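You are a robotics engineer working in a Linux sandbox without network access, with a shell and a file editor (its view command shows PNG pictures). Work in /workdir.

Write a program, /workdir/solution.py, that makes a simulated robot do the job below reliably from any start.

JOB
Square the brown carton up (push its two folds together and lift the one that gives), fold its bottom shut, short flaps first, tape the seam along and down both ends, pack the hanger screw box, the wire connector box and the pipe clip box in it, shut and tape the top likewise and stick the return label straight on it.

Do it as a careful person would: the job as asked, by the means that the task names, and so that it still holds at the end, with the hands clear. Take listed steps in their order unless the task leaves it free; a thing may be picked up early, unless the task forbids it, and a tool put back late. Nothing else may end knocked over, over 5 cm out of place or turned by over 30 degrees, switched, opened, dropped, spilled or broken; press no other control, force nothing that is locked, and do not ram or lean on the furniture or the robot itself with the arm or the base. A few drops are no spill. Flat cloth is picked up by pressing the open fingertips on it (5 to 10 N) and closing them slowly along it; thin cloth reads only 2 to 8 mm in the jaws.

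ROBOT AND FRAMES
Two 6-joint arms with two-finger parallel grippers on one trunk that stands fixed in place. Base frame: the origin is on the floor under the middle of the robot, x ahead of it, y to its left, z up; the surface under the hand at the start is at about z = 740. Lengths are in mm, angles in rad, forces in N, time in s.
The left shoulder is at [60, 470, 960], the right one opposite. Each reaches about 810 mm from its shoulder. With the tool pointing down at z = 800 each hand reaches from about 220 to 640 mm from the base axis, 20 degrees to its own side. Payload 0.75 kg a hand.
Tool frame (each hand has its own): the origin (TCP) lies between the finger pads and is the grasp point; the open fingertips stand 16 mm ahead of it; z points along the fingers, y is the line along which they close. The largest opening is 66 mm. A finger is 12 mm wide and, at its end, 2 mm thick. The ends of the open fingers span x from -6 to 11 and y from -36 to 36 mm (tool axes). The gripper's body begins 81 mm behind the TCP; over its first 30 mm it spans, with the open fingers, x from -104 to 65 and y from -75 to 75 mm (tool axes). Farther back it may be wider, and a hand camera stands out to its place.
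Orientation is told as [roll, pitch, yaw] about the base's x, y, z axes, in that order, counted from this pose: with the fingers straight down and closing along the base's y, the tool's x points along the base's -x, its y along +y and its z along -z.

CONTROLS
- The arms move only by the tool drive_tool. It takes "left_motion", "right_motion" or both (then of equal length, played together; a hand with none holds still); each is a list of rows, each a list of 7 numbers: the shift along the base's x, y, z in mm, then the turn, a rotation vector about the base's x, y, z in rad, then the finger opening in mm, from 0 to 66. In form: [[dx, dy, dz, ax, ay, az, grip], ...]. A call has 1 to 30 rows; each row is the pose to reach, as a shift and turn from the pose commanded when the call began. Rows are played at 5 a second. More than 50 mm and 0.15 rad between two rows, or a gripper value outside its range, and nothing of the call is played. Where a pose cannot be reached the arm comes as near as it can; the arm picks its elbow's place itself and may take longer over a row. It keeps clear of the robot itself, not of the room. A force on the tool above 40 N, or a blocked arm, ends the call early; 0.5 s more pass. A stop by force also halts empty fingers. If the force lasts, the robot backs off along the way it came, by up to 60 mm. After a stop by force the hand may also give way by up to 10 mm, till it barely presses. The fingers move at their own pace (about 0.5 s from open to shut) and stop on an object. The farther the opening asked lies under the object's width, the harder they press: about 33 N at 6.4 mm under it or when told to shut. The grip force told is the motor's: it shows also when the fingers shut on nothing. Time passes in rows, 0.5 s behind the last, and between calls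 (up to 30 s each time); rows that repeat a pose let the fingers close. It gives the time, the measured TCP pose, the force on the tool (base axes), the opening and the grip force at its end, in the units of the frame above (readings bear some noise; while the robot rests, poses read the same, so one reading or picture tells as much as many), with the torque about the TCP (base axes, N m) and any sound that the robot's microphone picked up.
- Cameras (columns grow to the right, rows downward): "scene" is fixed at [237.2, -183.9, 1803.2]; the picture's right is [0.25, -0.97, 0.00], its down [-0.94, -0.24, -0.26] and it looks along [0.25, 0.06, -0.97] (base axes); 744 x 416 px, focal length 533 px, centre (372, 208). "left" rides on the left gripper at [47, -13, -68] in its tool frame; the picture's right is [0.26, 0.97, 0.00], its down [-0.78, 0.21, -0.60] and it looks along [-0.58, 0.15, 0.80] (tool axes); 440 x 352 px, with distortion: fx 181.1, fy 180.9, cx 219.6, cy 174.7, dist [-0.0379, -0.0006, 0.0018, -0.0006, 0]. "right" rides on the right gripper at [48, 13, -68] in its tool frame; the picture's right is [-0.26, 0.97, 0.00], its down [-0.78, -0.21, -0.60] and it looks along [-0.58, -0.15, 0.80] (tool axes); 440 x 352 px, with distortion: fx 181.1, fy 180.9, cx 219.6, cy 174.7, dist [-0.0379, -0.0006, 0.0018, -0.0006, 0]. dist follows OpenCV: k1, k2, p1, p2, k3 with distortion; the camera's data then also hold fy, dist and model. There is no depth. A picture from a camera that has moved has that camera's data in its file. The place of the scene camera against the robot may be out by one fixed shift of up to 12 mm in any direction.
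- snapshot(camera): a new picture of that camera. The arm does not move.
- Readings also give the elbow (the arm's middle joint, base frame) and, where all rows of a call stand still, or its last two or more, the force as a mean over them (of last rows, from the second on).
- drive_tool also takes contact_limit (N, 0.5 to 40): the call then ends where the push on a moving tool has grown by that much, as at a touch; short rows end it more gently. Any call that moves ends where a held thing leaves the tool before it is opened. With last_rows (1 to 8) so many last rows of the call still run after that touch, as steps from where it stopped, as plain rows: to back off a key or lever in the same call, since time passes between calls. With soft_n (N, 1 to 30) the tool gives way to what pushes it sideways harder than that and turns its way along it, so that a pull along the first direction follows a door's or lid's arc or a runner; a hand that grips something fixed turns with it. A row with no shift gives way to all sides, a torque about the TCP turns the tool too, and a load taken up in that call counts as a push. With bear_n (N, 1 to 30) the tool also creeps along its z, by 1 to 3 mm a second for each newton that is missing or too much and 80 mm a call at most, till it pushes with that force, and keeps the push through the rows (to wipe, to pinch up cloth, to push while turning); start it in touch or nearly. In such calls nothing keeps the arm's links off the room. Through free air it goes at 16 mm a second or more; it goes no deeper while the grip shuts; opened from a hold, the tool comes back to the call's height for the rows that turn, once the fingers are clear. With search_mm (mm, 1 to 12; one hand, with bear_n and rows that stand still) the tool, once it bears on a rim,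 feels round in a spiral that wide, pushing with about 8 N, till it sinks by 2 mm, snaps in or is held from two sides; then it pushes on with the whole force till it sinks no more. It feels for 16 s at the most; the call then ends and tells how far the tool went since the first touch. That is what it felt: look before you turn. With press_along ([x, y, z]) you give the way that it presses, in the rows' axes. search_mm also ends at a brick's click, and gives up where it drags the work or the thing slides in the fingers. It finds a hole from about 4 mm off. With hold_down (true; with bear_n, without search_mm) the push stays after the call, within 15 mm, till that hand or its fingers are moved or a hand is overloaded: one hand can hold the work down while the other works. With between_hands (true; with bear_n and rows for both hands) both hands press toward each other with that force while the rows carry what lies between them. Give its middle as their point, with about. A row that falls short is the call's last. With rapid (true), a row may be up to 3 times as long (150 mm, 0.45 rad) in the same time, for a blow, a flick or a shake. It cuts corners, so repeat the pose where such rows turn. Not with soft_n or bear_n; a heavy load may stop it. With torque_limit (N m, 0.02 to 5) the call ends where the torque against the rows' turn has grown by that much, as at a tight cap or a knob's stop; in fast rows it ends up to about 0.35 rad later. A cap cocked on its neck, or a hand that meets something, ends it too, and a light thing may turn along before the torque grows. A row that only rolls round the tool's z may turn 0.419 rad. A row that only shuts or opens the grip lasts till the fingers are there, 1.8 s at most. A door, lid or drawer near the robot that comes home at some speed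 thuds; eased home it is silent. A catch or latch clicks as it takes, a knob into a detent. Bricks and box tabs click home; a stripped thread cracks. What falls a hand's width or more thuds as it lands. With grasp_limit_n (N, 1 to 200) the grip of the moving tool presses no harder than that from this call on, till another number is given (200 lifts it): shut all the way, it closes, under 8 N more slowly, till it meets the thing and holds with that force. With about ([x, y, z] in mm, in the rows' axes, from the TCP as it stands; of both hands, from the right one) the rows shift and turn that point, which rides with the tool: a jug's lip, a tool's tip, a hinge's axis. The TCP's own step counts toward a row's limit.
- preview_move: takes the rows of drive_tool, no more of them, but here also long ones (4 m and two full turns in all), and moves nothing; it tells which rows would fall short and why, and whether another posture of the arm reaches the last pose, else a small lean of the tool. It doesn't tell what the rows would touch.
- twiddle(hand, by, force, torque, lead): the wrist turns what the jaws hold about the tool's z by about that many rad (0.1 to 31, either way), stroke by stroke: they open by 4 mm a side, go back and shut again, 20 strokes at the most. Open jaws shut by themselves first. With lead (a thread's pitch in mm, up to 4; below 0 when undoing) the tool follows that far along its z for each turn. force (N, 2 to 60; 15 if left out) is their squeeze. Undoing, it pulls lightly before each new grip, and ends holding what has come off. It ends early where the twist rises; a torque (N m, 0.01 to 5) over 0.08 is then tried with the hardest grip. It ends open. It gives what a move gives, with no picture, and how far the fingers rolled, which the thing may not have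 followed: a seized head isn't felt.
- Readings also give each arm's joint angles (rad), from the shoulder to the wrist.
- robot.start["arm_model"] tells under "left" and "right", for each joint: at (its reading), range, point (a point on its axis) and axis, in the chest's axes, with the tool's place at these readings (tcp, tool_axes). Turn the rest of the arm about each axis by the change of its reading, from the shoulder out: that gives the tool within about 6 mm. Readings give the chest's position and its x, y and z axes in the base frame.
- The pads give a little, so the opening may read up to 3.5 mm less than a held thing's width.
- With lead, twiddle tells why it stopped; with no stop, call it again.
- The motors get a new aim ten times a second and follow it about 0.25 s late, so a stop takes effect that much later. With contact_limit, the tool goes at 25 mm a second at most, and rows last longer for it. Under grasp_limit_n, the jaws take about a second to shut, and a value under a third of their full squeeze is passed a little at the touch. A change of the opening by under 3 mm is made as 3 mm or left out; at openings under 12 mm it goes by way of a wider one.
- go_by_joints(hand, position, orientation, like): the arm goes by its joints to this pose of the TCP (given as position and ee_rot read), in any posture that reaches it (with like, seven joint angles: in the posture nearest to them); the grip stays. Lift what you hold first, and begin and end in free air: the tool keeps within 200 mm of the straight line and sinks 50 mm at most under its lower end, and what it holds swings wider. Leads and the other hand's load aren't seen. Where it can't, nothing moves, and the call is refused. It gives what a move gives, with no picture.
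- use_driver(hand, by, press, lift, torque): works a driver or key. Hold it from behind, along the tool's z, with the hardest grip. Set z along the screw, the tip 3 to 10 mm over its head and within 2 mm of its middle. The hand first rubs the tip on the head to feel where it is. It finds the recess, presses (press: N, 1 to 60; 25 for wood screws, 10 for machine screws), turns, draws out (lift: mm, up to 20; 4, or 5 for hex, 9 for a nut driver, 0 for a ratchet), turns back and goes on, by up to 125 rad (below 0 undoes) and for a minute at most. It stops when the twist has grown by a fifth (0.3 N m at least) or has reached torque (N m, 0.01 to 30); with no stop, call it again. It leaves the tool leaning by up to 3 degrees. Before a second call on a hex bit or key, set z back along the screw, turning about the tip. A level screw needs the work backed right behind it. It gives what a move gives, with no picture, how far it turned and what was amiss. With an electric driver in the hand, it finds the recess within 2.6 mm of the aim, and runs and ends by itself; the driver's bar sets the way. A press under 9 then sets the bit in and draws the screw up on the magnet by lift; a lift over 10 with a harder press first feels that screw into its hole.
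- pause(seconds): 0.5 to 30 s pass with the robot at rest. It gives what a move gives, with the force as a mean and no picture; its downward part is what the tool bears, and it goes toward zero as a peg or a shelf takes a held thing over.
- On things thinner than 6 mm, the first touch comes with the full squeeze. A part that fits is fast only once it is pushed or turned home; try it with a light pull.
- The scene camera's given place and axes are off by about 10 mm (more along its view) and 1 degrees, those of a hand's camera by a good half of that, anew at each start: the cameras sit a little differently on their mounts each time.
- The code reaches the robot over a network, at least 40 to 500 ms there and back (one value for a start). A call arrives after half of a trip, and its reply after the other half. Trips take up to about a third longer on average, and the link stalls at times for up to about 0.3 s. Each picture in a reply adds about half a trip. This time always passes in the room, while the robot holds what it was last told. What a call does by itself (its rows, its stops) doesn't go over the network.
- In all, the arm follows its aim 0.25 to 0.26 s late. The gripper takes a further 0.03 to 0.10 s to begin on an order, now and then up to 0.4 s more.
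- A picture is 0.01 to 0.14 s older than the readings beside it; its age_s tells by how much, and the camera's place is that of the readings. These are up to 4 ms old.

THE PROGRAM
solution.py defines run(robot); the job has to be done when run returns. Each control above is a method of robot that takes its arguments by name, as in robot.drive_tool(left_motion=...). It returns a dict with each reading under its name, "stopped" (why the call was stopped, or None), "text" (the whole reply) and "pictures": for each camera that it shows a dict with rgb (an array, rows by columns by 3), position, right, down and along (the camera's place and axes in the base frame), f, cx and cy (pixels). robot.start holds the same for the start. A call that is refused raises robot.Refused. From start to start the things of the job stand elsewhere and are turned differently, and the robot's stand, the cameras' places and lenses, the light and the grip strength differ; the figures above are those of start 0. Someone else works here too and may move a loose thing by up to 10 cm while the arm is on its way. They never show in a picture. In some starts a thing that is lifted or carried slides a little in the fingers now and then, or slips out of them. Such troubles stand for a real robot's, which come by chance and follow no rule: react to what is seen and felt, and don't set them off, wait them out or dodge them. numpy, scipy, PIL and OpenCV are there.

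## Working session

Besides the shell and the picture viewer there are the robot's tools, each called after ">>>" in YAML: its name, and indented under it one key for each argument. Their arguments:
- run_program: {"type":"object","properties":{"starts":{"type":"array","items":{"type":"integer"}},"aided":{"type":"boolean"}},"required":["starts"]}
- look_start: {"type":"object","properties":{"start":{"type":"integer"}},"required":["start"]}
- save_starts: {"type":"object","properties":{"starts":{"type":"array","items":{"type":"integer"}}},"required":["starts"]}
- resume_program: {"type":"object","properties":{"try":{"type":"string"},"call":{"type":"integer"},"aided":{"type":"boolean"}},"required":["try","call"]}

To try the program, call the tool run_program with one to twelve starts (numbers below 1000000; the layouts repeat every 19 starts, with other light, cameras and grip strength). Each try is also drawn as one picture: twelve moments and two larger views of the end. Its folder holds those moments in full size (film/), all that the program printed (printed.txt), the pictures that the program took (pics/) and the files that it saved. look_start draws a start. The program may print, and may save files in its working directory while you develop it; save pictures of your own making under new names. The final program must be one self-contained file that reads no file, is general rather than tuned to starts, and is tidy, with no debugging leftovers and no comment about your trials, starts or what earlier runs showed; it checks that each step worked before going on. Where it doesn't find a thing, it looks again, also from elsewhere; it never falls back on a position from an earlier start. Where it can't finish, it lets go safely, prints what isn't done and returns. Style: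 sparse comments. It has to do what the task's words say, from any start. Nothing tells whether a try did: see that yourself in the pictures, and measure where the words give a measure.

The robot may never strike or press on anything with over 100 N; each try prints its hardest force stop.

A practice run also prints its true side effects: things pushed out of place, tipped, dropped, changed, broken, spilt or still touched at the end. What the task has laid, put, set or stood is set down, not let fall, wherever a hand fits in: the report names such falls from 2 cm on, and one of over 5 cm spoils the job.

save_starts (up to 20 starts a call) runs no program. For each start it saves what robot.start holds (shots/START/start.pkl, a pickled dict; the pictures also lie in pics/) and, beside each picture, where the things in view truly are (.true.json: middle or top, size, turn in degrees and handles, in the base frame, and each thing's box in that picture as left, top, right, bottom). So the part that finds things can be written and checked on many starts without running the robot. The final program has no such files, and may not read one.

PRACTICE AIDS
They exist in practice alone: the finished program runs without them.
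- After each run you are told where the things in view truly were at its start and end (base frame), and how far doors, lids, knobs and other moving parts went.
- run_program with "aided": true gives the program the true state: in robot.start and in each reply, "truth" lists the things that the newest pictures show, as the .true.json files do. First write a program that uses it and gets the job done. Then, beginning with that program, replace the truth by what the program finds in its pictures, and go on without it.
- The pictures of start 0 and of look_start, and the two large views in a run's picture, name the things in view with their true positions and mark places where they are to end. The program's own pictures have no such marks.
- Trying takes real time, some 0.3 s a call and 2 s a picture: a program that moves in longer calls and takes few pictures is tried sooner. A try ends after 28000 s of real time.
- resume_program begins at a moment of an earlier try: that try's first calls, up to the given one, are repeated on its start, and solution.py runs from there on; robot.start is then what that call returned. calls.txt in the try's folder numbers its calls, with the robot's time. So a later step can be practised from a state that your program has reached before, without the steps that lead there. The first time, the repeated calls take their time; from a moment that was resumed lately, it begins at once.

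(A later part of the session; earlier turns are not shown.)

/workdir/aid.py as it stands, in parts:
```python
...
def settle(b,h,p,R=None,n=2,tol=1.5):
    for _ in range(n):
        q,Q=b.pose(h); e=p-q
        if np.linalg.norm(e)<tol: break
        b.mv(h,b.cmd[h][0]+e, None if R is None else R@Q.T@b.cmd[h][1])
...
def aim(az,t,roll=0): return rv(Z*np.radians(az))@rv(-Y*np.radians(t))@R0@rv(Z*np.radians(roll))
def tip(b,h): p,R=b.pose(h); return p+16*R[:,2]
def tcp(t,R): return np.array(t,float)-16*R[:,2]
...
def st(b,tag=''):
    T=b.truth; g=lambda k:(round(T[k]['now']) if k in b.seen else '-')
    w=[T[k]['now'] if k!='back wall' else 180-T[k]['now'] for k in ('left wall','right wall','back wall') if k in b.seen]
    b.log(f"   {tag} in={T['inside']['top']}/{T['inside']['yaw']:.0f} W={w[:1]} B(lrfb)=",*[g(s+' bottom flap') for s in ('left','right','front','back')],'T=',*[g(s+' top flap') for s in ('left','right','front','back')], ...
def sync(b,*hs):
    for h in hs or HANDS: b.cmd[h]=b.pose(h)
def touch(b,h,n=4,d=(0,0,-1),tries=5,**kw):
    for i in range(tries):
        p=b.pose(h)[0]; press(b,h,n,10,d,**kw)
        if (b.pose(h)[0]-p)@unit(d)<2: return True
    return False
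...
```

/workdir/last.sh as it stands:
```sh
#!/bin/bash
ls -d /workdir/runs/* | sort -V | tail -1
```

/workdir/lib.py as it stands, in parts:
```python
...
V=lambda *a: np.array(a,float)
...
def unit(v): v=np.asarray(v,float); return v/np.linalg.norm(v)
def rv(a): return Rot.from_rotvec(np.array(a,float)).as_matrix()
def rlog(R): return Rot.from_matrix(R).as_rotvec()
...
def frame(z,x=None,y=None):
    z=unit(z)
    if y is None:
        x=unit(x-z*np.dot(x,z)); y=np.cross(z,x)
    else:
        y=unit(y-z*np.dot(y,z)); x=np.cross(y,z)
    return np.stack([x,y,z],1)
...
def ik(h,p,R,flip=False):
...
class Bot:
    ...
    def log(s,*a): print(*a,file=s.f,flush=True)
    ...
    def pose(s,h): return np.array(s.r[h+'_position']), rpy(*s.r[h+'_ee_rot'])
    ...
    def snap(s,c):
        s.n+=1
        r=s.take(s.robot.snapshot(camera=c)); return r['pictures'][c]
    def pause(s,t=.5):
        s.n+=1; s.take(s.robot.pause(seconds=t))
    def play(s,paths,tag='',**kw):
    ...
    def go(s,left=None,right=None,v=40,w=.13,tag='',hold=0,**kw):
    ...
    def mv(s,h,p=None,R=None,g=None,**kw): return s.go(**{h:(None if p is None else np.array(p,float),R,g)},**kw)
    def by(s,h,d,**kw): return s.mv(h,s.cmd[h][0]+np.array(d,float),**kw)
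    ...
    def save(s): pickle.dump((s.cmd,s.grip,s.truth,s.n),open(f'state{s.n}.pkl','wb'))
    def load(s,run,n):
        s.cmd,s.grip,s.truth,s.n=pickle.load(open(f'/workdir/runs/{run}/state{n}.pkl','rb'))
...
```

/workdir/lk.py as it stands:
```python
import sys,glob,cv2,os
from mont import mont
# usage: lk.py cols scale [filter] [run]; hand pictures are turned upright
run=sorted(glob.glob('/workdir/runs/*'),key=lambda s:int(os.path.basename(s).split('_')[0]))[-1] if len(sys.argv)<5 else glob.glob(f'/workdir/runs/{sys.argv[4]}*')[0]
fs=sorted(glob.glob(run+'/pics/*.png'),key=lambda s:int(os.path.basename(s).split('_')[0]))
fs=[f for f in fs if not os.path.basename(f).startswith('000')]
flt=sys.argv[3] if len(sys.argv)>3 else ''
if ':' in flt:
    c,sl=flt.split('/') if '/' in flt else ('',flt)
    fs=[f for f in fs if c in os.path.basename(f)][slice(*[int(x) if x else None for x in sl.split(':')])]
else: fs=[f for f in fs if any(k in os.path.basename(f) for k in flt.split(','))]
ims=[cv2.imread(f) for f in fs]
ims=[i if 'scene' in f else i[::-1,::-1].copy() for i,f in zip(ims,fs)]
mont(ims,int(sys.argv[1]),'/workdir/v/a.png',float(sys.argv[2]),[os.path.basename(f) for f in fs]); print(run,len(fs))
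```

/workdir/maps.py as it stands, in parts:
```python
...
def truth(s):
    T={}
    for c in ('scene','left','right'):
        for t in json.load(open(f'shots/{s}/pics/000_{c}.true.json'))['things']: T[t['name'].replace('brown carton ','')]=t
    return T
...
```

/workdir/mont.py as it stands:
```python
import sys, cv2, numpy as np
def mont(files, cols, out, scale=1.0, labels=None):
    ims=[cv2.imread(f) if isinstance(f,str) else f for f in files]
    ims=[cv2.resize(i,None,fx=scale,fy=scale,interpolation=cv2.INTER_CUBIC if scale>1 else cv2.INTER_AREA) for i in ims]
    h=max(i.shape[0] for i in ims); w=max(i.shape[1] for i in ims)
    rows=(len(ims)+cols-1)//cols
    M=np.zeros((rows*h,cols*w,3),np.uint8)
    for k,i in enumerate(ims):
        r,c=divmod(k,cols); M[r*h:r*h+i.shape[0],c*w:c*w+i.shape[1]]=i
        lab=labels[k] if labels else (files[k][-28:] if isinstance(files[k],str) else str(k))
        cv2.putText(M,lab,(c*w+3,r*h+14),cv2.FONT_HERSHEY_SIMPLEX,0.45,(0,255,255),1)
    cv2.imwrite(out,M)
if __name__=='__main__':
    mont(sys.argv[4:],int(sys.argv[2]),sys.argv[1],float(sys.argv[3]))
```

>>> resume_program:
  try: "018_start12"
  call: 18
  aided: true

```text
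start 12: the program ran to its end; ended at 62 s after 21 calls; force stops 0; side effects: rt gun is still touched; picture: runs/021_start12/film.png
truly, at the start (base frame, mm): hanger screw box middle [371.0, 75.0, 760.0], turned 82.0 degrees; brown carton inside top [493.0, -273.0, 828.0], turned -103.0 degrees; wire connector box middle [473.0, 34.0, 760.0], turned -37.0 degrees; pipe clip box middle [483.0, -72.0, 758.0], turned 103.0 degrees; return label middle [570.0, -20.0, 815.0], turned -90.0 degrees; brown carton front bottom flap middle [445.0, -263.0, 742.0], turned to 0.0 degrees (shut 90.0, open 0.0); brown carton left bottom flap middle [457.0, -229.0, 749.0], turned to 0.0 degrees (shut 90.0, open 0.0); brown carton back bottom flap middle [408.0, -429.0, 752.0], turned to 0.0 degrees (shut 90.0, open 0.0); brown carton left wall middle [545.0, -249.0, 749.0], turned to 2.0 degrees (shut 90.0, open 0.0); brown carton back wall middle [500.0, -449.0, 752.0], turned to 178.0 degrees (shut 90.0, open 0.0); brown carton front top flap middle [629.0, -303.0, 742.0], turned to 0.0 degrees (shut 90.0, open 0.0); brown carton left top flap middle [632.0, -268.0, 749.0], turned to 0.0 degrees (shut 90.0, open 0.0); brown carton back top flap middle [592.0, -469.0, 752.0], turned to 0.0 degrees (shut 90.0, open 0.0); label feeder middle [596.0, -20.0, 777.0], turned -90.0 degrees; red tape gun middle [494.0, -696.0, 769.0], turned 10.0 degrees
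truly, at the end (base frame, mm): brown carton middle [537.0, -283.0, 742.0], turned -103.0 degrees; hanger screw box middle [371.0, 75.0, 760.0], turned 82.0 degrees; brown carton inside top [493.0, -273.0, 828.0], turned -103.0 degrees; wire connector box middle [473.0, 34.0, 760.0], turned -37.0 degrees; pipe clip box middle [483.0, -72.0, 758.0], turned 103.0 degrees; return label middle [570.0, -20.0, 815.0], turned -90.0 degrees; red tape gun middle [521.0, -294.0, 897.0], turned -93.0 degrees; brown carton left bottom flap middle [457.0, -229.0, 749.0], turned to 0.0 degrees (shut 90.0, open 0.0); brown carton front bottom flap middle [445.0, -263.0, 742.0], turned to 0.0 degrees (shut 90.0, open 0.0); brown carton left wall middle [545.0, -249.0, 749.0], turned to 2.0 degrees (shut 90.0, open 0.0); label feeder middle [596.0, -20.0, 777.0], turned -90.0 degrees; brown carton left top flap middle [632.0, -268.0, 749.0], turned to 0.0 degrees (shut 90.0, open 0.0); brown carton front top flap middle [629.0, -303.0, 742.0], turned to 0.0 degrees (shut 90.0, open 0.0); brown carton back bottom flap middle [409.0, -429.0, 752.0], turned to 0.0 degrees (shut 90.0, open 0.0); brown carton back wall middle [500.0, -449.0, 752.0], turned to 178.0 degrees (shut 90.0, open 0.0); brown carton back top flap middle [592.0, -469.0, 752.0], turned to 0.0 degrees (shut 90.0, open 0.0)
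truly, parts that move: brown carton front bottom flap turns from 90 (shut) to 0 (open) degrees: 0 at the start, 0 to 0 on the way, 0 at the end; brown carton left bottom flap turns from 90 (shut) to 0 (open) degrees: 0 at the start, 0 to 0 on the way, 0 at the end; brown carton back bottom flap turns from 90 (shut) to 0 (open) degrees: 0 at the start, 0 to 0 on the way, 0 at the end; brown carton left wall turns from 90 (shut) to 0 (open) degrees: 2 at the start, 2 to 2 on the way, 2 at the end; brown carton back wall turns from 90 (shut) to 0 (open) degrees: 178 at the start, 178 to 178 on the way, 178 at the end; brown carton front top flap turns from 90 (shut) to 0 (open) degrees: 0 at the start, 0 to 0 on the way, 0 at the end; brown carton left top flap turns from 90 (shut) to 0 (open) degrees: 0 at the start, 0 to 0 on the way, 0 at the end; brown carton back top flap turns from 90 (shut) to 0 (open) degrees: 0 at the start, 0 to 0 on the way, 0 at the end
```

```bash
cd /workdir; cat $(./last.sh)/log.txt | cut -c1-200; python3 lk.py 4 0.75 left/-7:
```

```text
#19  L p [430 -99 930] e [ 0.36 -0.99 -1.94] lag [ 0 -1 20] F [ 14 -14  -4] g 65.9 0
#19  R p [ 513 -275 1080] e [ 0.14 -0.05 -0.01] lag [ 0  0 -1] F [-15  -4 -11] g 21.8 27
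#20  L p [ 418 -145  876] e [ 0.13 -0.6  -1.5 ] lag [0 0 0] F [-2  4 -1] g 65.9 0
   !!  {'left hand out of reach, approached as far as the arm can': 'row 5 (row 5: joint 2 at its end (1 is at the shoulder); short by 10.0 mm and 0.052 rad)'}
   gun  foot 809.0 c [ -4.  15. 114.] h [-8. -3. 20.] in [493.0, -273.0, 828.0] -103.0
#21  R p [ 515 -273 1021] e [ 0.14 -0.05 -0.01] lag [-3 -2  3] F [16  6  4] g 21.8 28
   gun  foot 749.0 c [ -3.  14. 113.] h [-8. -3. 20.] in [493.0, -273.0, 828.0] -103.0
#22 press R p [ 515 -273 1021] e [ 0.14 -0.05 -0.01] lag [-3 -2  0] F [14  6  5] g 21.8 28
   gun  foot 749.0 c [ -2.  14. 113.] h [-8. -3. 20.] in [493.0, -273.0, 828.0] -103.0
#24 press R p [ 515 -273 1021] e [ 0.14 -0.05 -0.01] lag [-3 -2  0] F [13  5  6] g 21.8 28
   gun  foot 749.0 c [ -3.  14. 113.] h [-8. -2. 20.] in [493.0, -273.0, 828.0] -103.0
#25 press R p [ 515 -273 1020] e [ 0.15 -0.07 -0.01] lag [-2 -2  0] F [11  3 10] g 21.8 28
   gun  foot 749.0 c [ -3.  15. 113.] h [-8. -2. 20.] in [493.0, -273.0, 828.0] -103.0
#27  R p [ 514 -327 1022] e [ 0.16 -0.07 -0.  ] lag [-2 -8  0] F [11  3  8] g 21.8 27
   gun  foot 751.0 c [ -3.  16. 113.] h [-7. -2. 20.] in [493.0, -273.0, 828.0] -103.0
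#29  R p [ 512 -334 1066] e [ 0.15 -0.05 -0.  ] lag [ 0 -1  5] F [-13  -3 -11] g 21.8 28
   gun  foot 795.0 c [ -4.  17. 113.] h [-8. -2. 20.] in [493.0, -273.0, 828.0] -103.0
#31  R p [ 513 -200  998] e [-0.41 -0.04  0.05] lag [-1 -3  6] F [-9 -6 -5] g 21.8 28
#32 press R p [ 514 -202  979] e [-0.43 -0.03  0.04] lag [-2 -1  0] F [18 14  3] g 21.8 27
#33 press R p [ 514 -202  979] e [-0.43 -0.04  0.04] lag [-2 -1  0] F [19 16  5] g 21.8 28
#34 press R p [ 513 -202  964] e [-0.43 -0.04  0.04] lag [-1 -1  0] F [18 15  4] g 22.7 28
   gun  foot 696.0 c [ -2.   2. 115.] h [-9. -4. 20.] in [493.0, -273.0, 828.0] -103.0
#36  R p [ 513 -262  961] e [-0.43 -0.05  0.05] lag [-1 -1  0] F [12  9  9] g 23.0 28
   gun  foot 694.0 c [ -2.   1. 115.] h [-8. -5. 19.] in [493.0, -276.0, 833.0] -103.0
#38  R p [ 513 -261 1006] e [-0.41 -0.04  0.04] lag [-1 -2  5] F [-13  -8  -9] g 21.8 28
   gun  foot 731.0 c [ -3.  13. 114.] h [-8. -4. 20.] in [493.0, -273.0, 828.0] -103.0
/workdir/runs/021_start12 7
```

View /workdir/v/a.png

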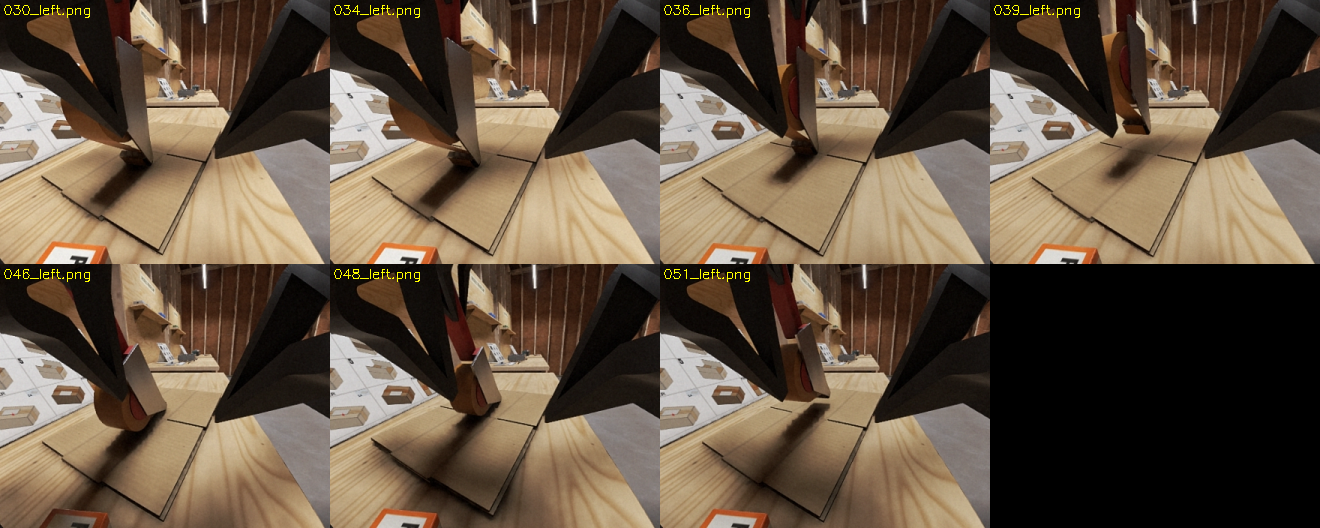

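View /workdir/v/b.png

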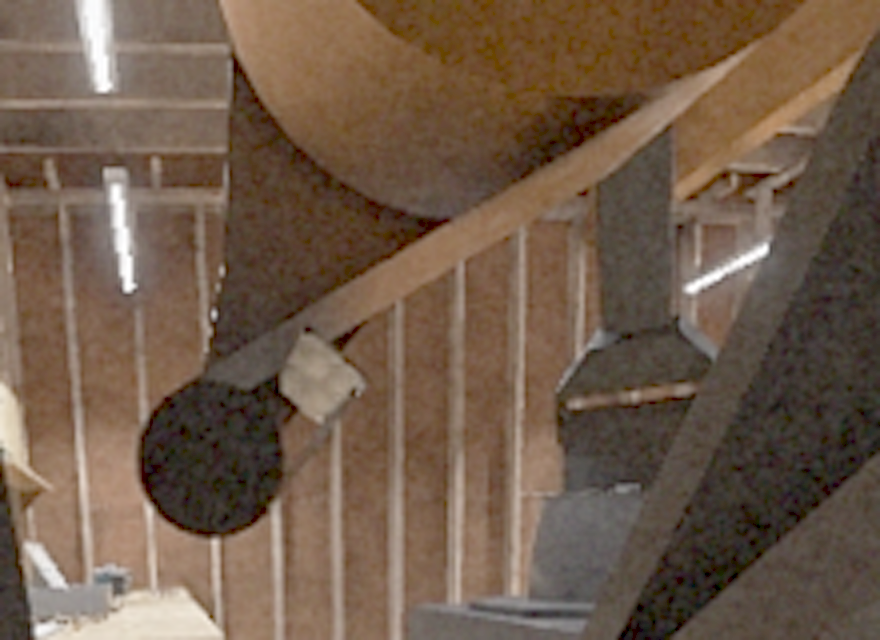

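```bash
cd /workdir; head -30 runs/015_start5/log.txt | cut -c1-170; cat > exp.py <<'E'
from aid import *
def run(robot):
    b=Bot(robot); b.n=38; sync(b); b.snap('scene'); st(b)
    t=b.truth['inside']['top']; x=t[0]+45; yA=t[1]+120; yC=yA-410
    RL=aim(-90,45,90); RR=aim(90,42)
    b.log(ik('left',tcp([x,yA+15,745],RL),RL),ik('left',tcp([x,yA+15,745],aim(-90,45,-90)),aim(-90,45,-90)))
    RL=aim(-90,45,-90) if abs(ik('left',tcp([x,yA+15,745],RL),RL)[5])>1.6 else RL
    b.go(left=[(tcp([x,yA+20,880],RL),RL,0),(tcp([x,yA+20,775],RL),RL,0)],right=[(tcp([x,yC-15,900],RR),RR,66),(tcp([x,yC-15,775],RR),RR,66)])
    touch(b,'left',4); touch(b,'right',4); b.log(tip(b,'left'),tip(b,'right')); b.snap('left'); b.snap('scene'); b.save()
    touch(b,'right',10,d=(0,1,0)); st(b); b.log(tip(b,'left'),tip(b,'right'))
    z0=tip(b,'right')[2]
    for i in range(3):
        b.by('right',[0,0,20],v=2,bear_n=10,press_along=[0,1,0]); st(b)
    if b.truth['left wall']['now']<5: return
    b.save()
    a=np.degrees(np.arcsin((tip(b,'right')[2]-z0+6)/170)); b.log('a',a)
    def arc(a0,a1,n=6,t=None):
        m=np.radians((a0+a1)/2); d=V(0,np.cos(m),-np.sin(m)); e=V(0,np.sin(m),np.cos(m))
        P=tip(b,'right'); R=b.cmd['right'][1]; c=b.cmd['right'][0]+16*R[:,2]
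        R2=R if t is None else aim(90,t)
        b.mv('right',tcp(c+e*170*np.radians(a1-a0),R2),R2,v=5,w=.04,bear_n=n,press_along=list(d)); st(b,a1); b.log('   ',tip(b,'left'),tip(b,'right'))
    for a1,t in ((35,42),(50,42),(65,35),(78,28),(90,20)): arc(a,a1,t=t); a=a1
    b.snap('scene'); b.snap('right'); b.save()
E
```

```text
#39  L p [408  34 883] e [-0.02 -0.9  -1.56] lag [ -2  -3 -13] F [-7  4  3] g 66.0 0
#39  R p [ 412 -434  924] e [ 0.05 -0.76  1.55] lag [ -1  -9 -12] F [-9  3  0] g 66.0 0
#40  L p [408  26 792] e [-0.03 -0.9  -1.55] lag [ -2  -4 -17] F [-7  7  6] g 66.0 0
#40  R p [ 415 -436  789] e [ 0.04 -0.76  1.57] lag [ -4  -7 -17] F [ 3 -1  4] g 66.0 0
#41 press L p [409  25 764] e [-0.02 -0.91 -1.56] lag [-1  1  0] F [-8  8  8] g 65.8 0
#42 press L p [410  25 764] e [-0.02 -0.91 -1.56] lag [-2  1  0] F [-7  8  9] g 66.0 0
#43 press R p [ 411 -434  770] e [ 0.05 -0.76  1.55] lag [ 4 -1  0] F [-5  1  5] g 66.0 0
#44 press R p [ 410 -434  755] e [ 0.04 -0.76  1.57] lag [ 5 -1  0] F [-12   2  13] g 65.2 0
#45 press R p [ 410 -434  755] e [ 0.04 -0.76  1.57] lag [ 5 -1  0] F [-6  0  8] g 65.2 0
[410.3   11.44 754.42] [ 409.13 -423.15  743.05]
#47  R p [ 414 -423  755] e [ 0.05 -0.76  1.54] lag [0 7 3] F [ 7 -3 -3] g 66.0 0
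#48  R p [ 414 -416  755] e [ 0.05 -0.76  1.54] lag [ 1 10  4] F [ 6 -7  1] g 65.6 0
#49  R p [ 416 -414  755] e [ 0.04 -0.75  1.53] lag [-2 18  4] F [  6 -13   2] g 65.6 0
    in=[361.0, -108.0, 828.0]/-91 W=[2.0] B(lrfb)= 0 - 0 0 T= 0 - 0 0 bw [402.0, -398.0, 750.0]
#50  R p [ 410 -390  795] e [ 0.02 -0.74  1.55] lag [1 2 8] F [ 8 -1 -7] g 66.0 0
   15 in=[363.0, -107.0, 828.0]/-91 W=[2.0] B(lrfb)= 0 - 0 0 T= 0 - 0 0 bw [405.0, -398.0, 750.0]
   L [412.33  12.72 754.25] [-4.3  5.1  9.2]
```

>>> resume_program:
  try: "009_start5"
  call: 38
  aided: true

```text
start 5: the program ran to its end; ended at 119 s after 25 calls; force stops 0; side effects: rt carton right is still touched; rt carton right top is still touched; rt carton left is still touched; picture: runs/022_start5/film.png
truly, at the start (base frame, mm): hanger screw box middle [398.0, 162.0, 760.0], turned 84.0 degrees; brown carton inside top [475.0, -165.0, 828.0], turned -90.0 degrees; wire connector box middle [503.0, 227.0, 760.0], turned -74.0 degrees; pipe clip box middle [512.0, 92.0, 758.0], turned 139.0 degrees; return label middle [620.0, 80.0, 815.0], turned -90.0 degrees; brown carton left bottom flap middle [430.0, -130.0, 749.0], turned to 0.0 degrees (shut 90.0, open 0.0); brown carton front bottom flap middle [426.0, -165.0, 742.0], turned to 0.0 degrees (shut 90.0, open 0.0); brown carton left wall middle [520.0, -130.0, 749.0], turned to 2.0 degrees (shut 90.0, open 0.0); brown carton back bottom flap middle [426.0, -335.0, 752.0], turned to 0.0 degrees (shut 90.0, open 0.0); brown carton back wall middle [520.0, -335.0, 752.0], turned to 178.0 degrees (shut 90.0, open 0.0); brown carton left top flap middle [610.0, -130.0, 749.0], turned to 0.0 degrees (shut 90.0, open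 0.0); brown carton front top flap middle [614.0, -165.0, 742.0], turned to 0.0 degrees (shut 90.0, open 0.0); label feeder middle [646.0, 80.0, 777.0], turned -90.0 degrees; brown carton back top flap middle [614.0, -335.0, 752.0], turned to 0.0 degrees (shut 90.0, open 0.0)
truly, at the end (base frame, mm): brown carton middle [409.0, -93.0, 744.0], turned -92.0 degrees; hanger screw box middle [400.0, 419.0, 760.0], turned 0.0 degrees; wire connector box middle [527.0, 419.0, 760.0], turned 0.0 degrees; pipe clip box middle [638.0, 399.0, 758.0], turned 179.0 degrees; return label middle [620.0, 80.0, 815.0], turned -90.0 degrees; brown carton left wall middle [413.0, 33.0, 832.0], turned to 93.8 degrees (shut 90.0, open 0.0); brown carton right wall middle [407.0, -210.0, 829.0], turned to 93.8 degrees (shut 90.0, open 0.0); brown carton left top flap middle [503.0, 31.0, 831.0], turned to 0.0 degrees (shut 90.0, open 0.0); brown carton right top flap middle [497.0, -213.0, 828.0], turned to 0.2 degrees (shut 90.0, open 0.0); brown carton left bottom flap middle [323.0, 36.0, 832.0], turned to 0.0 degrees (shut 90.0, open 0.0); brown carton back wall middle [411.0, -84.0, 917.0], turned to 86.2 degrees (shut 90.0, open 0.0); brown carton right bottom flap middle [317.0, -208.0, 830.0], turned to -0.0 degrees (shut 90.0, open 0.0); brown carton back top flap middle [505.0, -86.0, 916.0], turned to 0.0 degrees (shut 90.0, open 0.0); brown carton front top flap middle [503.0, -96.0, 743.0], turned to 0.5 degrees (shut 90.0, open 0.0); brown carton front bottom flap middle [315.0, -91.0, 744.0], turned to 0.0 degrees (shut 90.0, open 0.0); brown carton back bottom flap middle [317.0, -81.0, 918.0], turned to 0.0 degrees (shut 90.0, open 0.0)
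truly, parts that move: brown carton left bottom flap turns from 90 (shut) to 0 (open) degrees: 0 at the start, 0 to 0 on the way, 0 at the end; brown carton front bottom flap turns from 90 (shut) to 0 (open) degrees: 0 at the start, 0 to 0 on the way, 0 at the end; brown carton left wall turns from 90 (shut) to 0 (open) degrees: 2 at the start, 2 to 93.8 on the way, 93.8 at the end; brown carton back bottom flap turns from 90 (shut) to 0 (open) degrees: 0 at the start, 0 to 0 on the way, 0 at the end; brown carton back wall turns from 90 (shut) to 0 (open) degrees: 178 at the start, 86.2 to 178 on the way, 86.2 at the end; brown carton left top flap turns from 90 (shut) to 0 (open) degrees: 0 at the start, 0 to 0 on the way, 0 at the end; brown carton front top flap turns from 90 (shut) to 0 (open) degrees: 0 at the start, 0 to 0.5 on the way, 0.5 at the end; brown carton back top flap turns from 90 (shut) to 0 (open) degrees: 0 at the start, 0 to 0 on the way, 0 at the end
```

```bash
cd /workdir; cat $(./last.sh)/log.txt | cut -c1-200; python3 lk.py 4 0.6 /-4:
```

```text
    in=[366.0, -122.0, 828.0]/-90 W=[2.0] B(lrfb)= 0 - 0 0 T= 0 - 0 0 bw [410.0, -412.0, 750.0]
[0.71 0.83 1.57 1.32 0.58 2.76] [ 0.71  0.83  1.57  1.32  0.58 -0.39]
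#40  L p [415  30 804] e [-0.78 -0.02  0.02] lag [ -4   0 -17] F [ 0 -1  4] g 0.0 9
#40  R p [ 415 -431  805] e [ 0.04 -0.75  1.57] lag [ -4  -7 -18] F [ 3 -1  4] g 66.0 0
#41 press L p [413  32 771] e [-0.78 -0.01  0.02] lag [-2 -3  0] F [-6  5  6] g 0.0 9
#42 press L p [414  31 758] e [-0.78 -0.01  0.03] lag [-3 -2  0] F [-6  5  6] g 0.0 9
#43 press L p [414  31 758] e [-0.78 -0.01  0.03] lag [-3 -2  0] F [-8  8 10] g 0.0 9
#44 press R p [ 412 -430  786] e [ 0.05 -0.76  1.56] lag [-1 -8  0] F [-4  0  4] g 66.0 0
#45 press R p [ 410 -430  769] e [ 0.06 -0.76  1.55] lag [ 1 -8  0] F [-8  2  5] g 66.0 0
#46 press R p [ 410 -430  754] e [ 0.04 -0.77  1.57] lag [ 1 -8  0] F [-10   1  12] g 65.4 0
#47 press R p [ 410 -430  754] e [ 0.04 -0.77  1.58] lag [ 1 -8  0] F [-9  1  9] g 65.2 0
[414.9   19.   747.18] [ 409.6  -419.13  742.87]
#50 press R p [ 416 -420  754] e [ 0.03 -0.77  1.55] lag [-5  0  0] F [  0 -12  10] g 64.8 0
#51 press R p [ 419 -417  755] e [ 0.03 -0.76  1.54] lag [-8  0  0] F [  2 -11   8] g 65.4 0
#52 press R p [ 420 -408  755] e [ 0.02 -0.76  1.54] lag [-10   0   0] F [  5 -12   6] g 65.6 0
#53 press R p [ 420 -408  755] e [ 0.02 -0.76  1.54] lag [-10   0   0] F [  3 -10   8] g 65.6 0
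    in=[367.0, -102.0, 828.0]/-91 W=[2.0] B(lrfb)= 0 - 0 0 T= 0 - 0 0 bw [407.0, -393.0, 750.0]
[415.29  19.   747.18] [ 420.53 -397.29  742.99]
#54  R p [ 417 -397  764] e [ 0.04 -0.75  1.54] lag [-6  0 10] F [  8 -11  -9] g 66.0 0
    in=[365.0, -90.0, 831.0]/-92 W=[2.0] B(lrfb)= 0 - 0 0 T= 0 - 0 0 bw [401.0, -383.0, 760.0]
#55  R p [ 419 -394  785] e [ 0.04 -0.74  1.53] lag [-8  0  9] F [  8 -11  -8] g 66.0 0
    in=[366.0, -85.0, 835.0]/-92 W=[5.1] B(lrfb)= 0 - 0 0 T= 0 - 0 0 bw [399.0, -379.0, 781.0]
#56  R p [ 418 -386  805] e [ 0.04 -0.75  1.53] lag [-7  0  9] F [ 7 -9 -7] g 66.0 0
    in=[367.0, -90.0, 828.0]/-92 W=[19.6] B(lrfb)= 0 - 0 0 T= 0 - 0 0 bw [403.0, -372.0, 801.0]
a 19.33180376007385
#57  R p [ 419 -364  848] e [ 0.05 -0.75  1.51] lag [-8  3  6] F [ 3 -8 -4] g 66.0 0
   35 in=[367.0, -90.0, 828.0]/-92 W=[35.8] B(lrfb)= 0 - 0 0 T= 0 - 0 0 bw [403.0, -349.0, 843.0]
    [429.57  30.12 746.98] [ 418.38 -352.67  835.92]
#58  R p [ 420 -334  880] e [ 0.05 -0.75  1.5 ] lag [-9  5  5] F [-2 -9  1] g 66.0 0
   50 in=[367.0, -91.0, 829.0]/-92 W=[50.4] B(lrfb)= 0 - 0 0 T= 0 - 0 0 bw [404.0, -320.0, 875.0]
    [429.67  30.12 746.98] [ 420.1  -323.28  868.31]
#59  R p [ 423 -291  908] e [ 0.04 -0.64  1.52] lag [-12   2   1] F [ 0 -7  5] g 66.0 0
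   65 in=[366.0, -92.0, 829.0]/-92 W=[67.4] B(lrfb)= 0 - 0 0 T= 0 - 0 0 bw [406.0, -279.0, 900.0]
    [429.67  30.12 746.98] [ 422.57 -281.78  895.34]
#60  R p [ 422 -246  923] e [ 0.03 -0.52  1.54] lag [-11  -5  -2] F [-5 -7  7] g 66.0 0
   78 in=[365.0, -92.0, 830.0]/-92 W=[83.2] B(lrfb)= 0 - 0 0 T= 0 - 0 0 bw [405.0, -234.0, 912.0]
    [429.59  30.12 746.98] [ 422.22 -238.12  909.14]
#61  R p [ 425 -212  927] e [ 0.02 -0.38  1.55] lag [-14  -1   0] F [ -7 -12  14] g 66.0 0
   90 in=[365.0, -93.0, 831.0]/-92 W=[93.7] B(lrfb)= 0 - 0 0 T= 0 - 0 0 bw [408.0, -204.0, 914.0]
    [429.68  30.12 746.99] [ 424.85 -206.48  911.84]
/workdir/runs/022_start5 4
```

```bash
cd /workdir; ls runs/022_start5/*.pkl; cat > exp.py <<'E'
from aid import *
def run(robot):
    b=Bot(robot); b.load('022_start5',63)
    sync(b,'left'); b.by('left',[0,60,20],v=10); st(b); b.by('left',[0,60,60]); st(b)
    P=tip(b,'right'); yB=P[1]-10; z0=P[2]-169; x=P[0]; RR=aim(90,20)
    def pt(a,r=170): a=np.radians(a); return tcp([x,yB-r*np.cos(a),z0+r*np.sin(a)],RR)
    b.by('right',[0,35,-4],v=5,bear_n=4,press_along=[0,0,-1]); st(b); b.log(tip(b,'right'))
    def arc(a0,a1,r=165):
        b.go(right=[(pt(a,r),RR) for a in np.linspace(a0,a1,int(abs(a1-a0)/3)+1)[1:]]); st(b,a1); b.log(tip(b,'right'))
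    arc(105,120); b.snap('scene'); b.save()
    for a in (120,135,150):
        if a>120: arc(a-15,a)
        p=b.cmd['right'][0]
        b.by('right',[0,-20,30],v=5); st(b,'up')
        b.by('right',[0,-20,40],v=5); st(b,'up'); b.by('right',[0,0,40],v=10); b.pause(3); st(b,'rest'); b.snap('scene'); b.save()
        break
E
```

```text
runs/022_start5/state49.pkl
runs/022_start5/state56.pkl
runs/022_start5/state63.pkl
```

>>> resume_program:
  try: "022_start5"
  call: 63
  aided: true

```text
start 5: the program ran to its end; ended at 137 s after 10 calls; force stops 0; side effects: none; picture: runs/023_start5/film.png
truly, at the start (base frame, mm): hanger screw box middle [398.0, 162.0, 760.0], turned 84.0 degrees; brown carton inside top [475.0, -165.0, 828.0], turned -90.0 degrees; wire connector box middle [503.0, 227.0, 760.0], turned -74.0 degrees; pipe clip box middle [512.0, 92.0, 758.0], turned 139.0 degrees; return label middle [620.0, 80.0, 815.0], turned -90.0 degrees; brown carton left bottom flap middle [430.0, -130.0, 749.0], turned to 0.0 degrees (shut 90.0, open 0.0); brown carton front bottom flap middle [426.0, -165.0, 742.0], turned to 0.0 degrees (shut 90.0, open 0.0); brown carton left wall middle [520.0, -130.0, 749.0], turned to 2.0 degrees (shut 90.0, open 0.0); brown carton back bottom flap middle [426.0, -335.0, 752.0], turned to 0.0 degrees (shut 90.0, open 0.0); brown carton back wall middle [520.0, -335.0, 752.0], turned to 178.0 degrees (shut 90.0, open 0.0); brown carton left top flap middle [610.0, -130.0, 749.0], turned to 0.0 degrees (shut 90.0, open 0.0); brown carton front top flap middle [614.0, -165.0, 742.0], turned to 0.0 degrees (shut 90.0, open 0.0); label feeder middle [646.0, 80.0, 777.0], turned -90.0 degrees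; brown carton back top flap middle [614.0, -335.0, 752.0], turned to 0.0 degrees (shut 90.0, open 0.0)
truly, at the end (base frame, mm): hanger screw box middle [400.0, 419.0, 760.0], turned 0.0 degrees; wire connector box middle [527.0, 419.0, 760.0], turned 0.0 degrees; pipe clip box middle [638.0, 399.0, 758.0], turned 179.0 degrees; return label middle [620.0, 80.0, 815.0], turned -90.0 degrees; brown carton back wall middle [410.0, -156.0, 896.0], turned to 117.4 degrees (shut 90.0, open 0.0); brown carton back top flap middle [504.0, -152.0, 896.0], turned to 0.0 degrees (shut 90.0, open 0.0); brown carton left wall middle [405.0, 5.0, 820.0], turned to 62.6 degrees (shut 90.0, open 0.0); brown carton back bottom flap middle [317.0, -159.0, 896.0], turned to 0.0 degrees (shut 90.0, open 0.0); brown carton left top flap middle [494.0, 8.0, 820.0], turned to 0.0 degrees (shut 90.0, open 0.0); brown carton left bottom flap middle [315.0, 2.0, 820.0], turned to 0.0 degrees (shut 90.0, open 0.0); brown carton right top flap middle [503.0, -235.0, 818.0], turned to 0.1 degrees (shut 90.0, open 0.0); brown carton right bottom flap middle [323.0, -241.0, 818.0], turned to -0.0 degrees (shut 90.0, open 0.0); label feeder middle [646.0, 80.0, 777.0], turned -90.0 degrees; brown carton front top flap middle [501.0, -74.0, 743.0], turned to 1.2 degrees (shut 90.0, open 0.0); brown carton front bottom flap middle [314.0, -81.0, 742.0], turned to 0.0 degrees (shut 90.0, open 0.0)
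truly, parts that move: brown carton left bottom flap turns from 90 (shut) to 0 (open) degrees: 0 at the start, 0 to 0 on the way, 0 at the end; brown carton front bottom flap turns from 90 (shut) to 0 (open) degrees: 0 at the start, 0 to 0 on the way, 0 at the end; brown carton left wall turns from 90 (shut) to 0 (open) degrees: 2 at the start, 2 to 126.5 on the way, 62.6 at the end; brown carton back bottom flap turns from 90 (shut) to 0 (open) degrees: 0 at the start, 0 to 0 on the way, 0 at the end; brown carton back wall turns from 90 (shut) to 0 (open) degrees: 178 at the start, 53.4 to 178 on the way, 117.4 at the end; brown carton left top flap turns from 90 (shut) to 0 (open) degrees: 0 at the start, 0 to 0 on the way, 0 at the end; brown carton front top flap turns from 90 (shut) to 0 (open) degrees: 0 at the start, 0 to 1.3 on the way, 1.2 at the end; brown carton back top flap turns from 90 (shut) to 0 (open) degrees: 0 at the start, 0 to 0 on the way, 0 at the end
```

```bash
cd /workdir; cat $(./last.sh)/log.txt | cut -c1-200; python3 lk.py 4 0.6 /-4:
```

```text
#64  L p [414  92 765] e [-0.77  0.    0.03] lag [15 10 13] F [ 8 -6 -9] g 0.0 9
    in=[363.0, -93.0, 828.0]/-91 W=[95.7] B(lrfb)= 0 0 0 0 T= 0 0 0 0 bw [406.0, -196.0, 913.0]
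#65  L p [417 150 830] e [-0.78 -0.01  0.03] lag [12 11  9] F [ 8 -5 -7] g 0.0 9
    in=[363.0, -93.0, 828.0]/-91 W=[95.9] B(lrfb)= 0 0 0 0 T= 0 0 0 0 bw [406.0, -196.0, 913.0]
#66  R p [ 418 -167  919] e [ 0.03 -0.38  1.57] lag [ -7 -11   0] F [-5 -4  5] g 66.0 0
    in=[359.0, -92.0, 829.0]/-92 W=[109.4] B(lrfb)= 0 0 0 0 T= 0 0 0 0 bw [401.0, -157.0, 904.0]
[ 417.29 -161.31  904.03]
#67  R p [ 426 -123  894] e [ 0.05 -0.36  1.56] lag [-3 -9  7] F [-9 -7  1] g 66.0 0
   120 in=[360.0, -90.0, 828.0]/-92 W=[126.5] B(lrfb)= 0 0 0 0 T= 0 0 1 0 bw [404.0, -110.0, 880.0]
[ 424.93 -117.45  878.55]
#69  R p [ 427 -137  913] e [ 0.06 -0.36  1.55] lag [ -4 -15  17] F [ 9  6 -4] g 66.0 0
   up in=[360.0, -90.0, 828.0]/-92 W=[114.2] B(lrfb)= - 0 0 0 T= - 0 - 0 bw [409.0, -129.0, 899.0]
#70  R p [ 424 -158  949] e [ 0.07 -0.35  1.55] lag [ -2 -14  21] F [ 0  1 -7] g 66.0 0
   up in=[360.0, -90.0, 828.0]/-92 W=[64.8] B(lrfb)= - 0 0 0 T= - 0 - 0 bw [414.0, -270.0, 897.0]
#71  R p [ 427 -157  989] e [ 0.07 -0.35  1.56] lag [ -4 -14  21] F [ 0  0 -7] g 66.0 0
   rest in=[360.0, -90.0, 828.0]/-92 W=[62.6] B(lrfb)= - 0 0 0 T= - 0 - 0 bw [415.0, -275.0, 894.0]
/workdir/runs/023_start5 3
```

```bash
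cd /workdir; cat >> aid.py <<'E'
def cfr(b):
    """centre, long axis (right->left wall), up axis (top flaps -> bottom flaps), third axis, from truth"""
    T=b.truth; g=lambda k:V(*T[k]['centre'])
    b.log('   seen',[k for k in b.seen if 'wall' in k])
    c=(g('left wall')+g('right wall'))/2; e=unit(g('left wall')-g('right wall')); n=V(*T['left wall']['axis'])
    return c,e,unit(n),np.cross(n,e)
E
cat > exp.py <<'E'
from aid import *
def run(robot):
    b=Bot(robot); b.load('022_start5',63)
    sync(b,'left'); b.go(left=[(b.cmd['left'][0]+V(0,40,10),None),(b.cmd['left'][0]+V(0,200,120),None)],v=20)
    P=tip(b,'right'); yB=P[1]-5; z0=P[2]-169; x=P[0]; RR=aim(90,20)
    def pt(a,r=170): a=np.radians(a); return tcp([x,yB-r*np.cos(a),z0+r*np.sin(a)],RR)
    b.by('right',[0,35,-4],v=5,bear_n=4,press_along=[0,0,-1]); st(b); b.log(tip(b,'right'))
    def arc(a0,a1,r=165):
        b.go(right=[(pt(a,r),RR) for a in np.linspace(a0,a1,int(abs(a1-a0)/3)+1)[1:]]); st(b,a1); b.log(tip(b,'right'))
    arc(105,135); arc(135,150); b.snap('scene')
    arc(150,105,175); b.by('right',[0,0,60],v=10); b.pause(3); st(b,'rest'); b.snap('scene'); b.snap('left'); b.snap('right'); b.save()
    c,e,n,m=cfr(b); b.log(c,e,n,m)
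    def tool(s,roll): return rv(e*roll)@frame(-s*e,x=-Z)
    for h,s in (('left',1),('right',-1)):
        for r in (0,1.57,-1.57,3.14): b.log(h,r,ik(h,c+s*e*140,tool(s,r)))
E
```

```text
(no output)
```

>>> resume_program:
  try: "022_start5"
  call: 63
  aided: true

```text
start 5: the program ran to its end; ended at 139 s after 11 calls; force stops 1, the hardest at 40 N; side effects: none; picture: runs/024_start5/film.png
truly, at the start (base frame, mm): hanger screw box middle [398.0, 162.0, 760.0], turned 84.0 degrees; brown carton inside top [475.0, -165.0, 828.0], turned -90.0 degrees; wire connector box middle [503.0, 227.0, 760.0], turned -74.0 degrees; pipe clip box middle [512.0, 92.0, 758.0], turned 139.0 degrees; return label middle [620.0, 80.0, 815.0], turned -90.0 degrees; brown carton left bottom flap middle [430.0, -130.0, 749.0], turned to 0.0 degrees (shut 90.0, open 0.0); brown carton front bottom flap middle [426.0, -165.0, 742.0], turned to 0.0 degrees (shut 90.0, open 0.0); brown carton left wall middle [520.0, -130.0, 749.0], turned to 2.0 degrees (shut 90.0, open 0.0); brown carton back bottom flap middle [426.0, -335.0, 752.0], turned to 0.0 degrees (shut 90.0, open 0.0); brown carton back wall middle [520.0, -335.0, 752.0], turned to 178.0 degrees (shut 90.0, open 0.0); brown carton left top flap middle [610.0, -130.0, 749.0], turned to 0.0 degrees (shut 90.0, open 0.0); brown carton front top flap middle [614.0, -165.0, 742.0], turned to 0.0 degrees (shut 90.0, open 0.0); label feeder middle [646.0, 80.0, 777.0], turned -90.0 degrees; brown carton back top flap middle [614.0, -335.0, 752.0], turned to 0.0 degrees (shut 90.0, open 0.0)
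truly, at the end (base frame, mm): brown carton middle [422.0, -42.0, 742.0], turned -91.0 degrees; hanger screw box middle [400.0, 419.0, 760.0], turned 0.0 degrees; wire connector box middle [527.0, 419.0, 760.0], turned 0.0 degrees; pipe clip box middle [638.0, 399.0, 758.0], turned 179.0 degrees; return label middle [620.0, 80.0, 815.0], turned -90.0 degrees; brown carton back wall middle [421.0, -56.0, 915.0], turned to 95.0 degrees (shut 90.0, open 0.0); brown carton right wall middle [419.0, -171.0, 828.0], turned to 85.0 degrees (shut 90.0, open 0.0); brown carton back top flap middle [515.0, -58.0, 915.0], turned to 0.0 degrees (shut 90.0, open 0.0); brown carton back bottom flap middle [328.0, -55.0, 915.0], turned to 0.0 degrees (shut 90.0, open 0.0); brown carton left wall middle [424.0, 73.0, 829.0], turned to 85.0 degrees (shut 90.0, open 0.0); brown carton right top flap middle [509.0, -172.0, 828.0], turned to 0.8 degrees (shut 90.0, open 0.0); brown carton right bottom flap middle [330.0, -169.0, 828.0], turned to -0.0 degrees (shut 90.0, open 0.0); brown carton left bottom flap middle [334.0, 74.0, 829.0], turned to 0.0 degrees (shut 90.0, open 0.0); brown carton left top flap middle [514.0, 71.0, 829.0], turned to 0.0 degrees (shut 90.0, open 0.0); brown carton front bottom flap middle [328.0, -40.0, 742.0], turned to 0.0 degrees (shut 90.0, open 0.0); label feeder middle [646.0, 80.0, 777.0], turned -90.0 degrees
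truly, parts that move: brown carton left bottom flap turns from 90 (shut) to 0 (open) degrees: 0 at the start, 0 to 0 on the way, 0 at the end; brown carton front bottom flap turns from 90 (shut) to 0 (open) degrees: 0 at the start, 0 to 0 on the way, 0 at the end; brown carton left wall turns from 90 (shut) to 0 (open) degrees: 2 at the start, 2 to 135 on the way, 85 at the end; brown carton back bottom flap turns from 90 (shut) to 0 (open) degrees: 0 at the start, 0 to 0 on the way, 0 at the end; brown carton back wall turns from 90 (shut) to 0 (open) degrees: 178 at the start, 45 to 178 on the way, 95 at the end; brown carton left top flap turns from 90 (shut) to 0 (open) degrees: 0 at the start, 0 to 0 on the way, 0 at the end; brown carton front top flap turns from 90 (shut) to 0 (open) degrees: 0 at the start, 0 to 1.9 on the way, 1 at the end; brown carton back top flap turns from 90 (shut) to 0 (open) degrees: 0 at the start, 0 to 0 on the way, 0 at the end
```

```bash
cd /workdir; cat $(./last.sh)/log.txt | cut -c1-200; python3 lk.py 4 0.45 /-4:
```

```text
#64  L p [418 230 870] e [-0.78 -0.01  0.03] lag [11 11  8] F [ 9 -4 -5] g 0.0 9
#65  R p [ 418 -167  919] e [ 0.03 -0.38  1.57] lag [ -7 -12   0] F [-6 -6  5] g 66.0 0
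    in=[365.0, -93.0, 831.0]/-92 W=[109.6] B(lrfb)= 0 0 0 0 T= 0 0 0 0 bw [401.0, -156.0, 904.0]
[ 417.18 -160.81  904.03]
#66  R p [434 -85 881] e [ 0.02 -0.38  1.55] lag [-12  -7  -7] F [ -9 -12  13] g 65.6 0
   135 in=[365.0, -93.0, 831.0]/-92 W=[135.0] B(lrfb)= 0 0 0 0 T= 0 0 2 0 bw [415.0, -78.0, 865.0]
[433.61 -79.26 866.25]
#67  R p [444 -56 880] e [-0.02 -0.43  1.56] lag [0 0 0] F [8 7 2] g 66.0 0
   !! stopped in row 5 (right hand): the force on the tool passed its limit at 40 N (the readings are 
   150 in=[365.0, -93.0, 831.0]/-92 W=[135.0] B(lrfb)= 0 0 0 0 T= 0 1 1 0 bw [427.0, -47.0, 864.0]
[444.87 -48.98 865.64]
#69  R p [ 423 -162  922] e [ 0.01 -0.35  1.57] lag [-1 -1  5] F [12  8 -2] g 66.0 0
   105 in=[377.0, -41.0, 828.0]/-91 W=[92.9] B(lrfb)= 0 0 0 0 T= 0 1 - 0 bw [420.0, -153.0, 913.0]
[ 423.08 -156.97  906.85]
#70  R p [ 421 -164  977] e [ 0.02 -0.34  1.56] lag [2 0 9] F [ 1  1 -8] g 66.0 0
   rest in=[377.0, -41.0, 828.0]/-91 W=[85.0] B(lrfb)= 0 0 0 0 T= 0 1 - 0 bw [419.0, -176.0, 913.0]
   seen ['back wall', 'right wall', 'left wall']
[421.5 -49.  828.5] [0.02 1.   0.  ] [-1.    0.02  0.  ] [ 0.  0. -1.]
left 0 [ 0.45  0.91  1.76  1.96  1.38 -2.71]
left 1.57 [ 0.45  0.91  1.76  1.96  1.38 -1.14]
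left -1.57 [0.45 0.91 1.76 1.96 1.38 2.01]
left 3.14 [0.45 0.91 1.76 1.96 1.38 0.43]
right 0 [ 0.23  0.86  1.95  1.81  1.5  -2.82]
right 1.57 [ 0.23  0.86  1.95  1.81  1.5  -1.25]
right -1.57 [0.23 0.86 1.95 1.81 1.5  1.89]
right 3.14 [0.23 0.86 1.95 1.81 1.5  0.32]
/workdir/runs/024_start5 4
```

View /workdir/v/a.png

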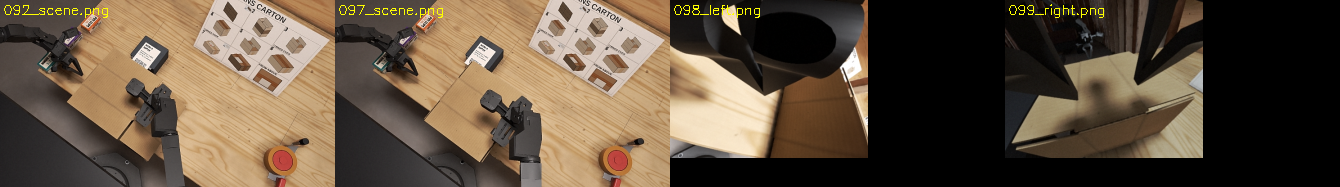

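```bash
cd /workdir; ls runs/024_start5/*.pkl; cat >> aid.py <<'E'
def carry(b,c0,steps,n=6,v=15,w=.08):
    """steps: list of (centre, rotation since start)"""
    P={h:b.cmd[h] for h in HANDS}; way={h:[] for h in HANDS}; c,Q=c0,np.eye(3)
    for c1,Q1 in steps:
        a=rlog(Q1@Q.T); m=int(max(np.linalg.norm(c1-c)/v,np.linalg.norm(a)/w))+1
        for j in range(1,m+1):
            q=rv(a*j/m)@Q
            for h in HANDS: way[h].append((c+(c1-c)*j/m+q@(P[h][0]-c0),q@P[h][1],b.grip[h]))
        c,Q=c1,Q1
    return b.play(way,'carry',bear_n=n,between_hands=True)
def walls(b):
    T=b.truth; b.log('   ',*[(k[:2],T[k]['centre']) for k in ('left wall','right wall','back wall','brown carton') if k in b.seen],'ax',T['left wall']['axis'])
E
cat > exp.py <<'E'
from aid import *
def run(robot):
    b=Bot(robot); b.load('024_start5',74)
    c,e,n,m=cfr(b); e[2]=0; c=c+V(0,0,12)
    S=dict(left=1,right=-1)
    def tool(s,roll): return rv(e*roll)@frame(-s*e,x=-Z)
    R={h:tool(S[h],np.pi/2) for h in HANDS}
    b.go(**{h:[(c+S[h]*e*200+Z*130,R[h],66),(c+S[h]*e*165,R[h],66)] for h in HANDS},w=.1); b.snap('scene')
    for h in HANDS: settle(b,h,c+S[h]*e*160,R[h],1)
    b.go(**{h:(b.cmd[h][0]-S[h]*e*18,None) for h in HANDS},v=6); st(b)
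    b.go(left=(None,),right=(None,),hold=11,bear_n=6,between_hands=True); st(b); walls(b); b.save()
    c1=V(400,-90,930)
    carry(b,c,[(V(410,-70,930),np.eye(3))]); walls(b)
    carry(b,V(410,-70,930),[(c1,rv(e*np.pi/2))]); st(b); walls(b); b.snap('scene')
    carry(b,c1,[(c1-Z*55,np.eye(3))],v=5); st(b); walls(b); b.save()
    b.go(**{h:(b.pose(h)[0]+S[h]*e*50,None) for h in HANDS},v=8); st(b); walls(b); b.snap('scene'); b.save()
E
```

```text
runs/024_start5/state74.pkl
```

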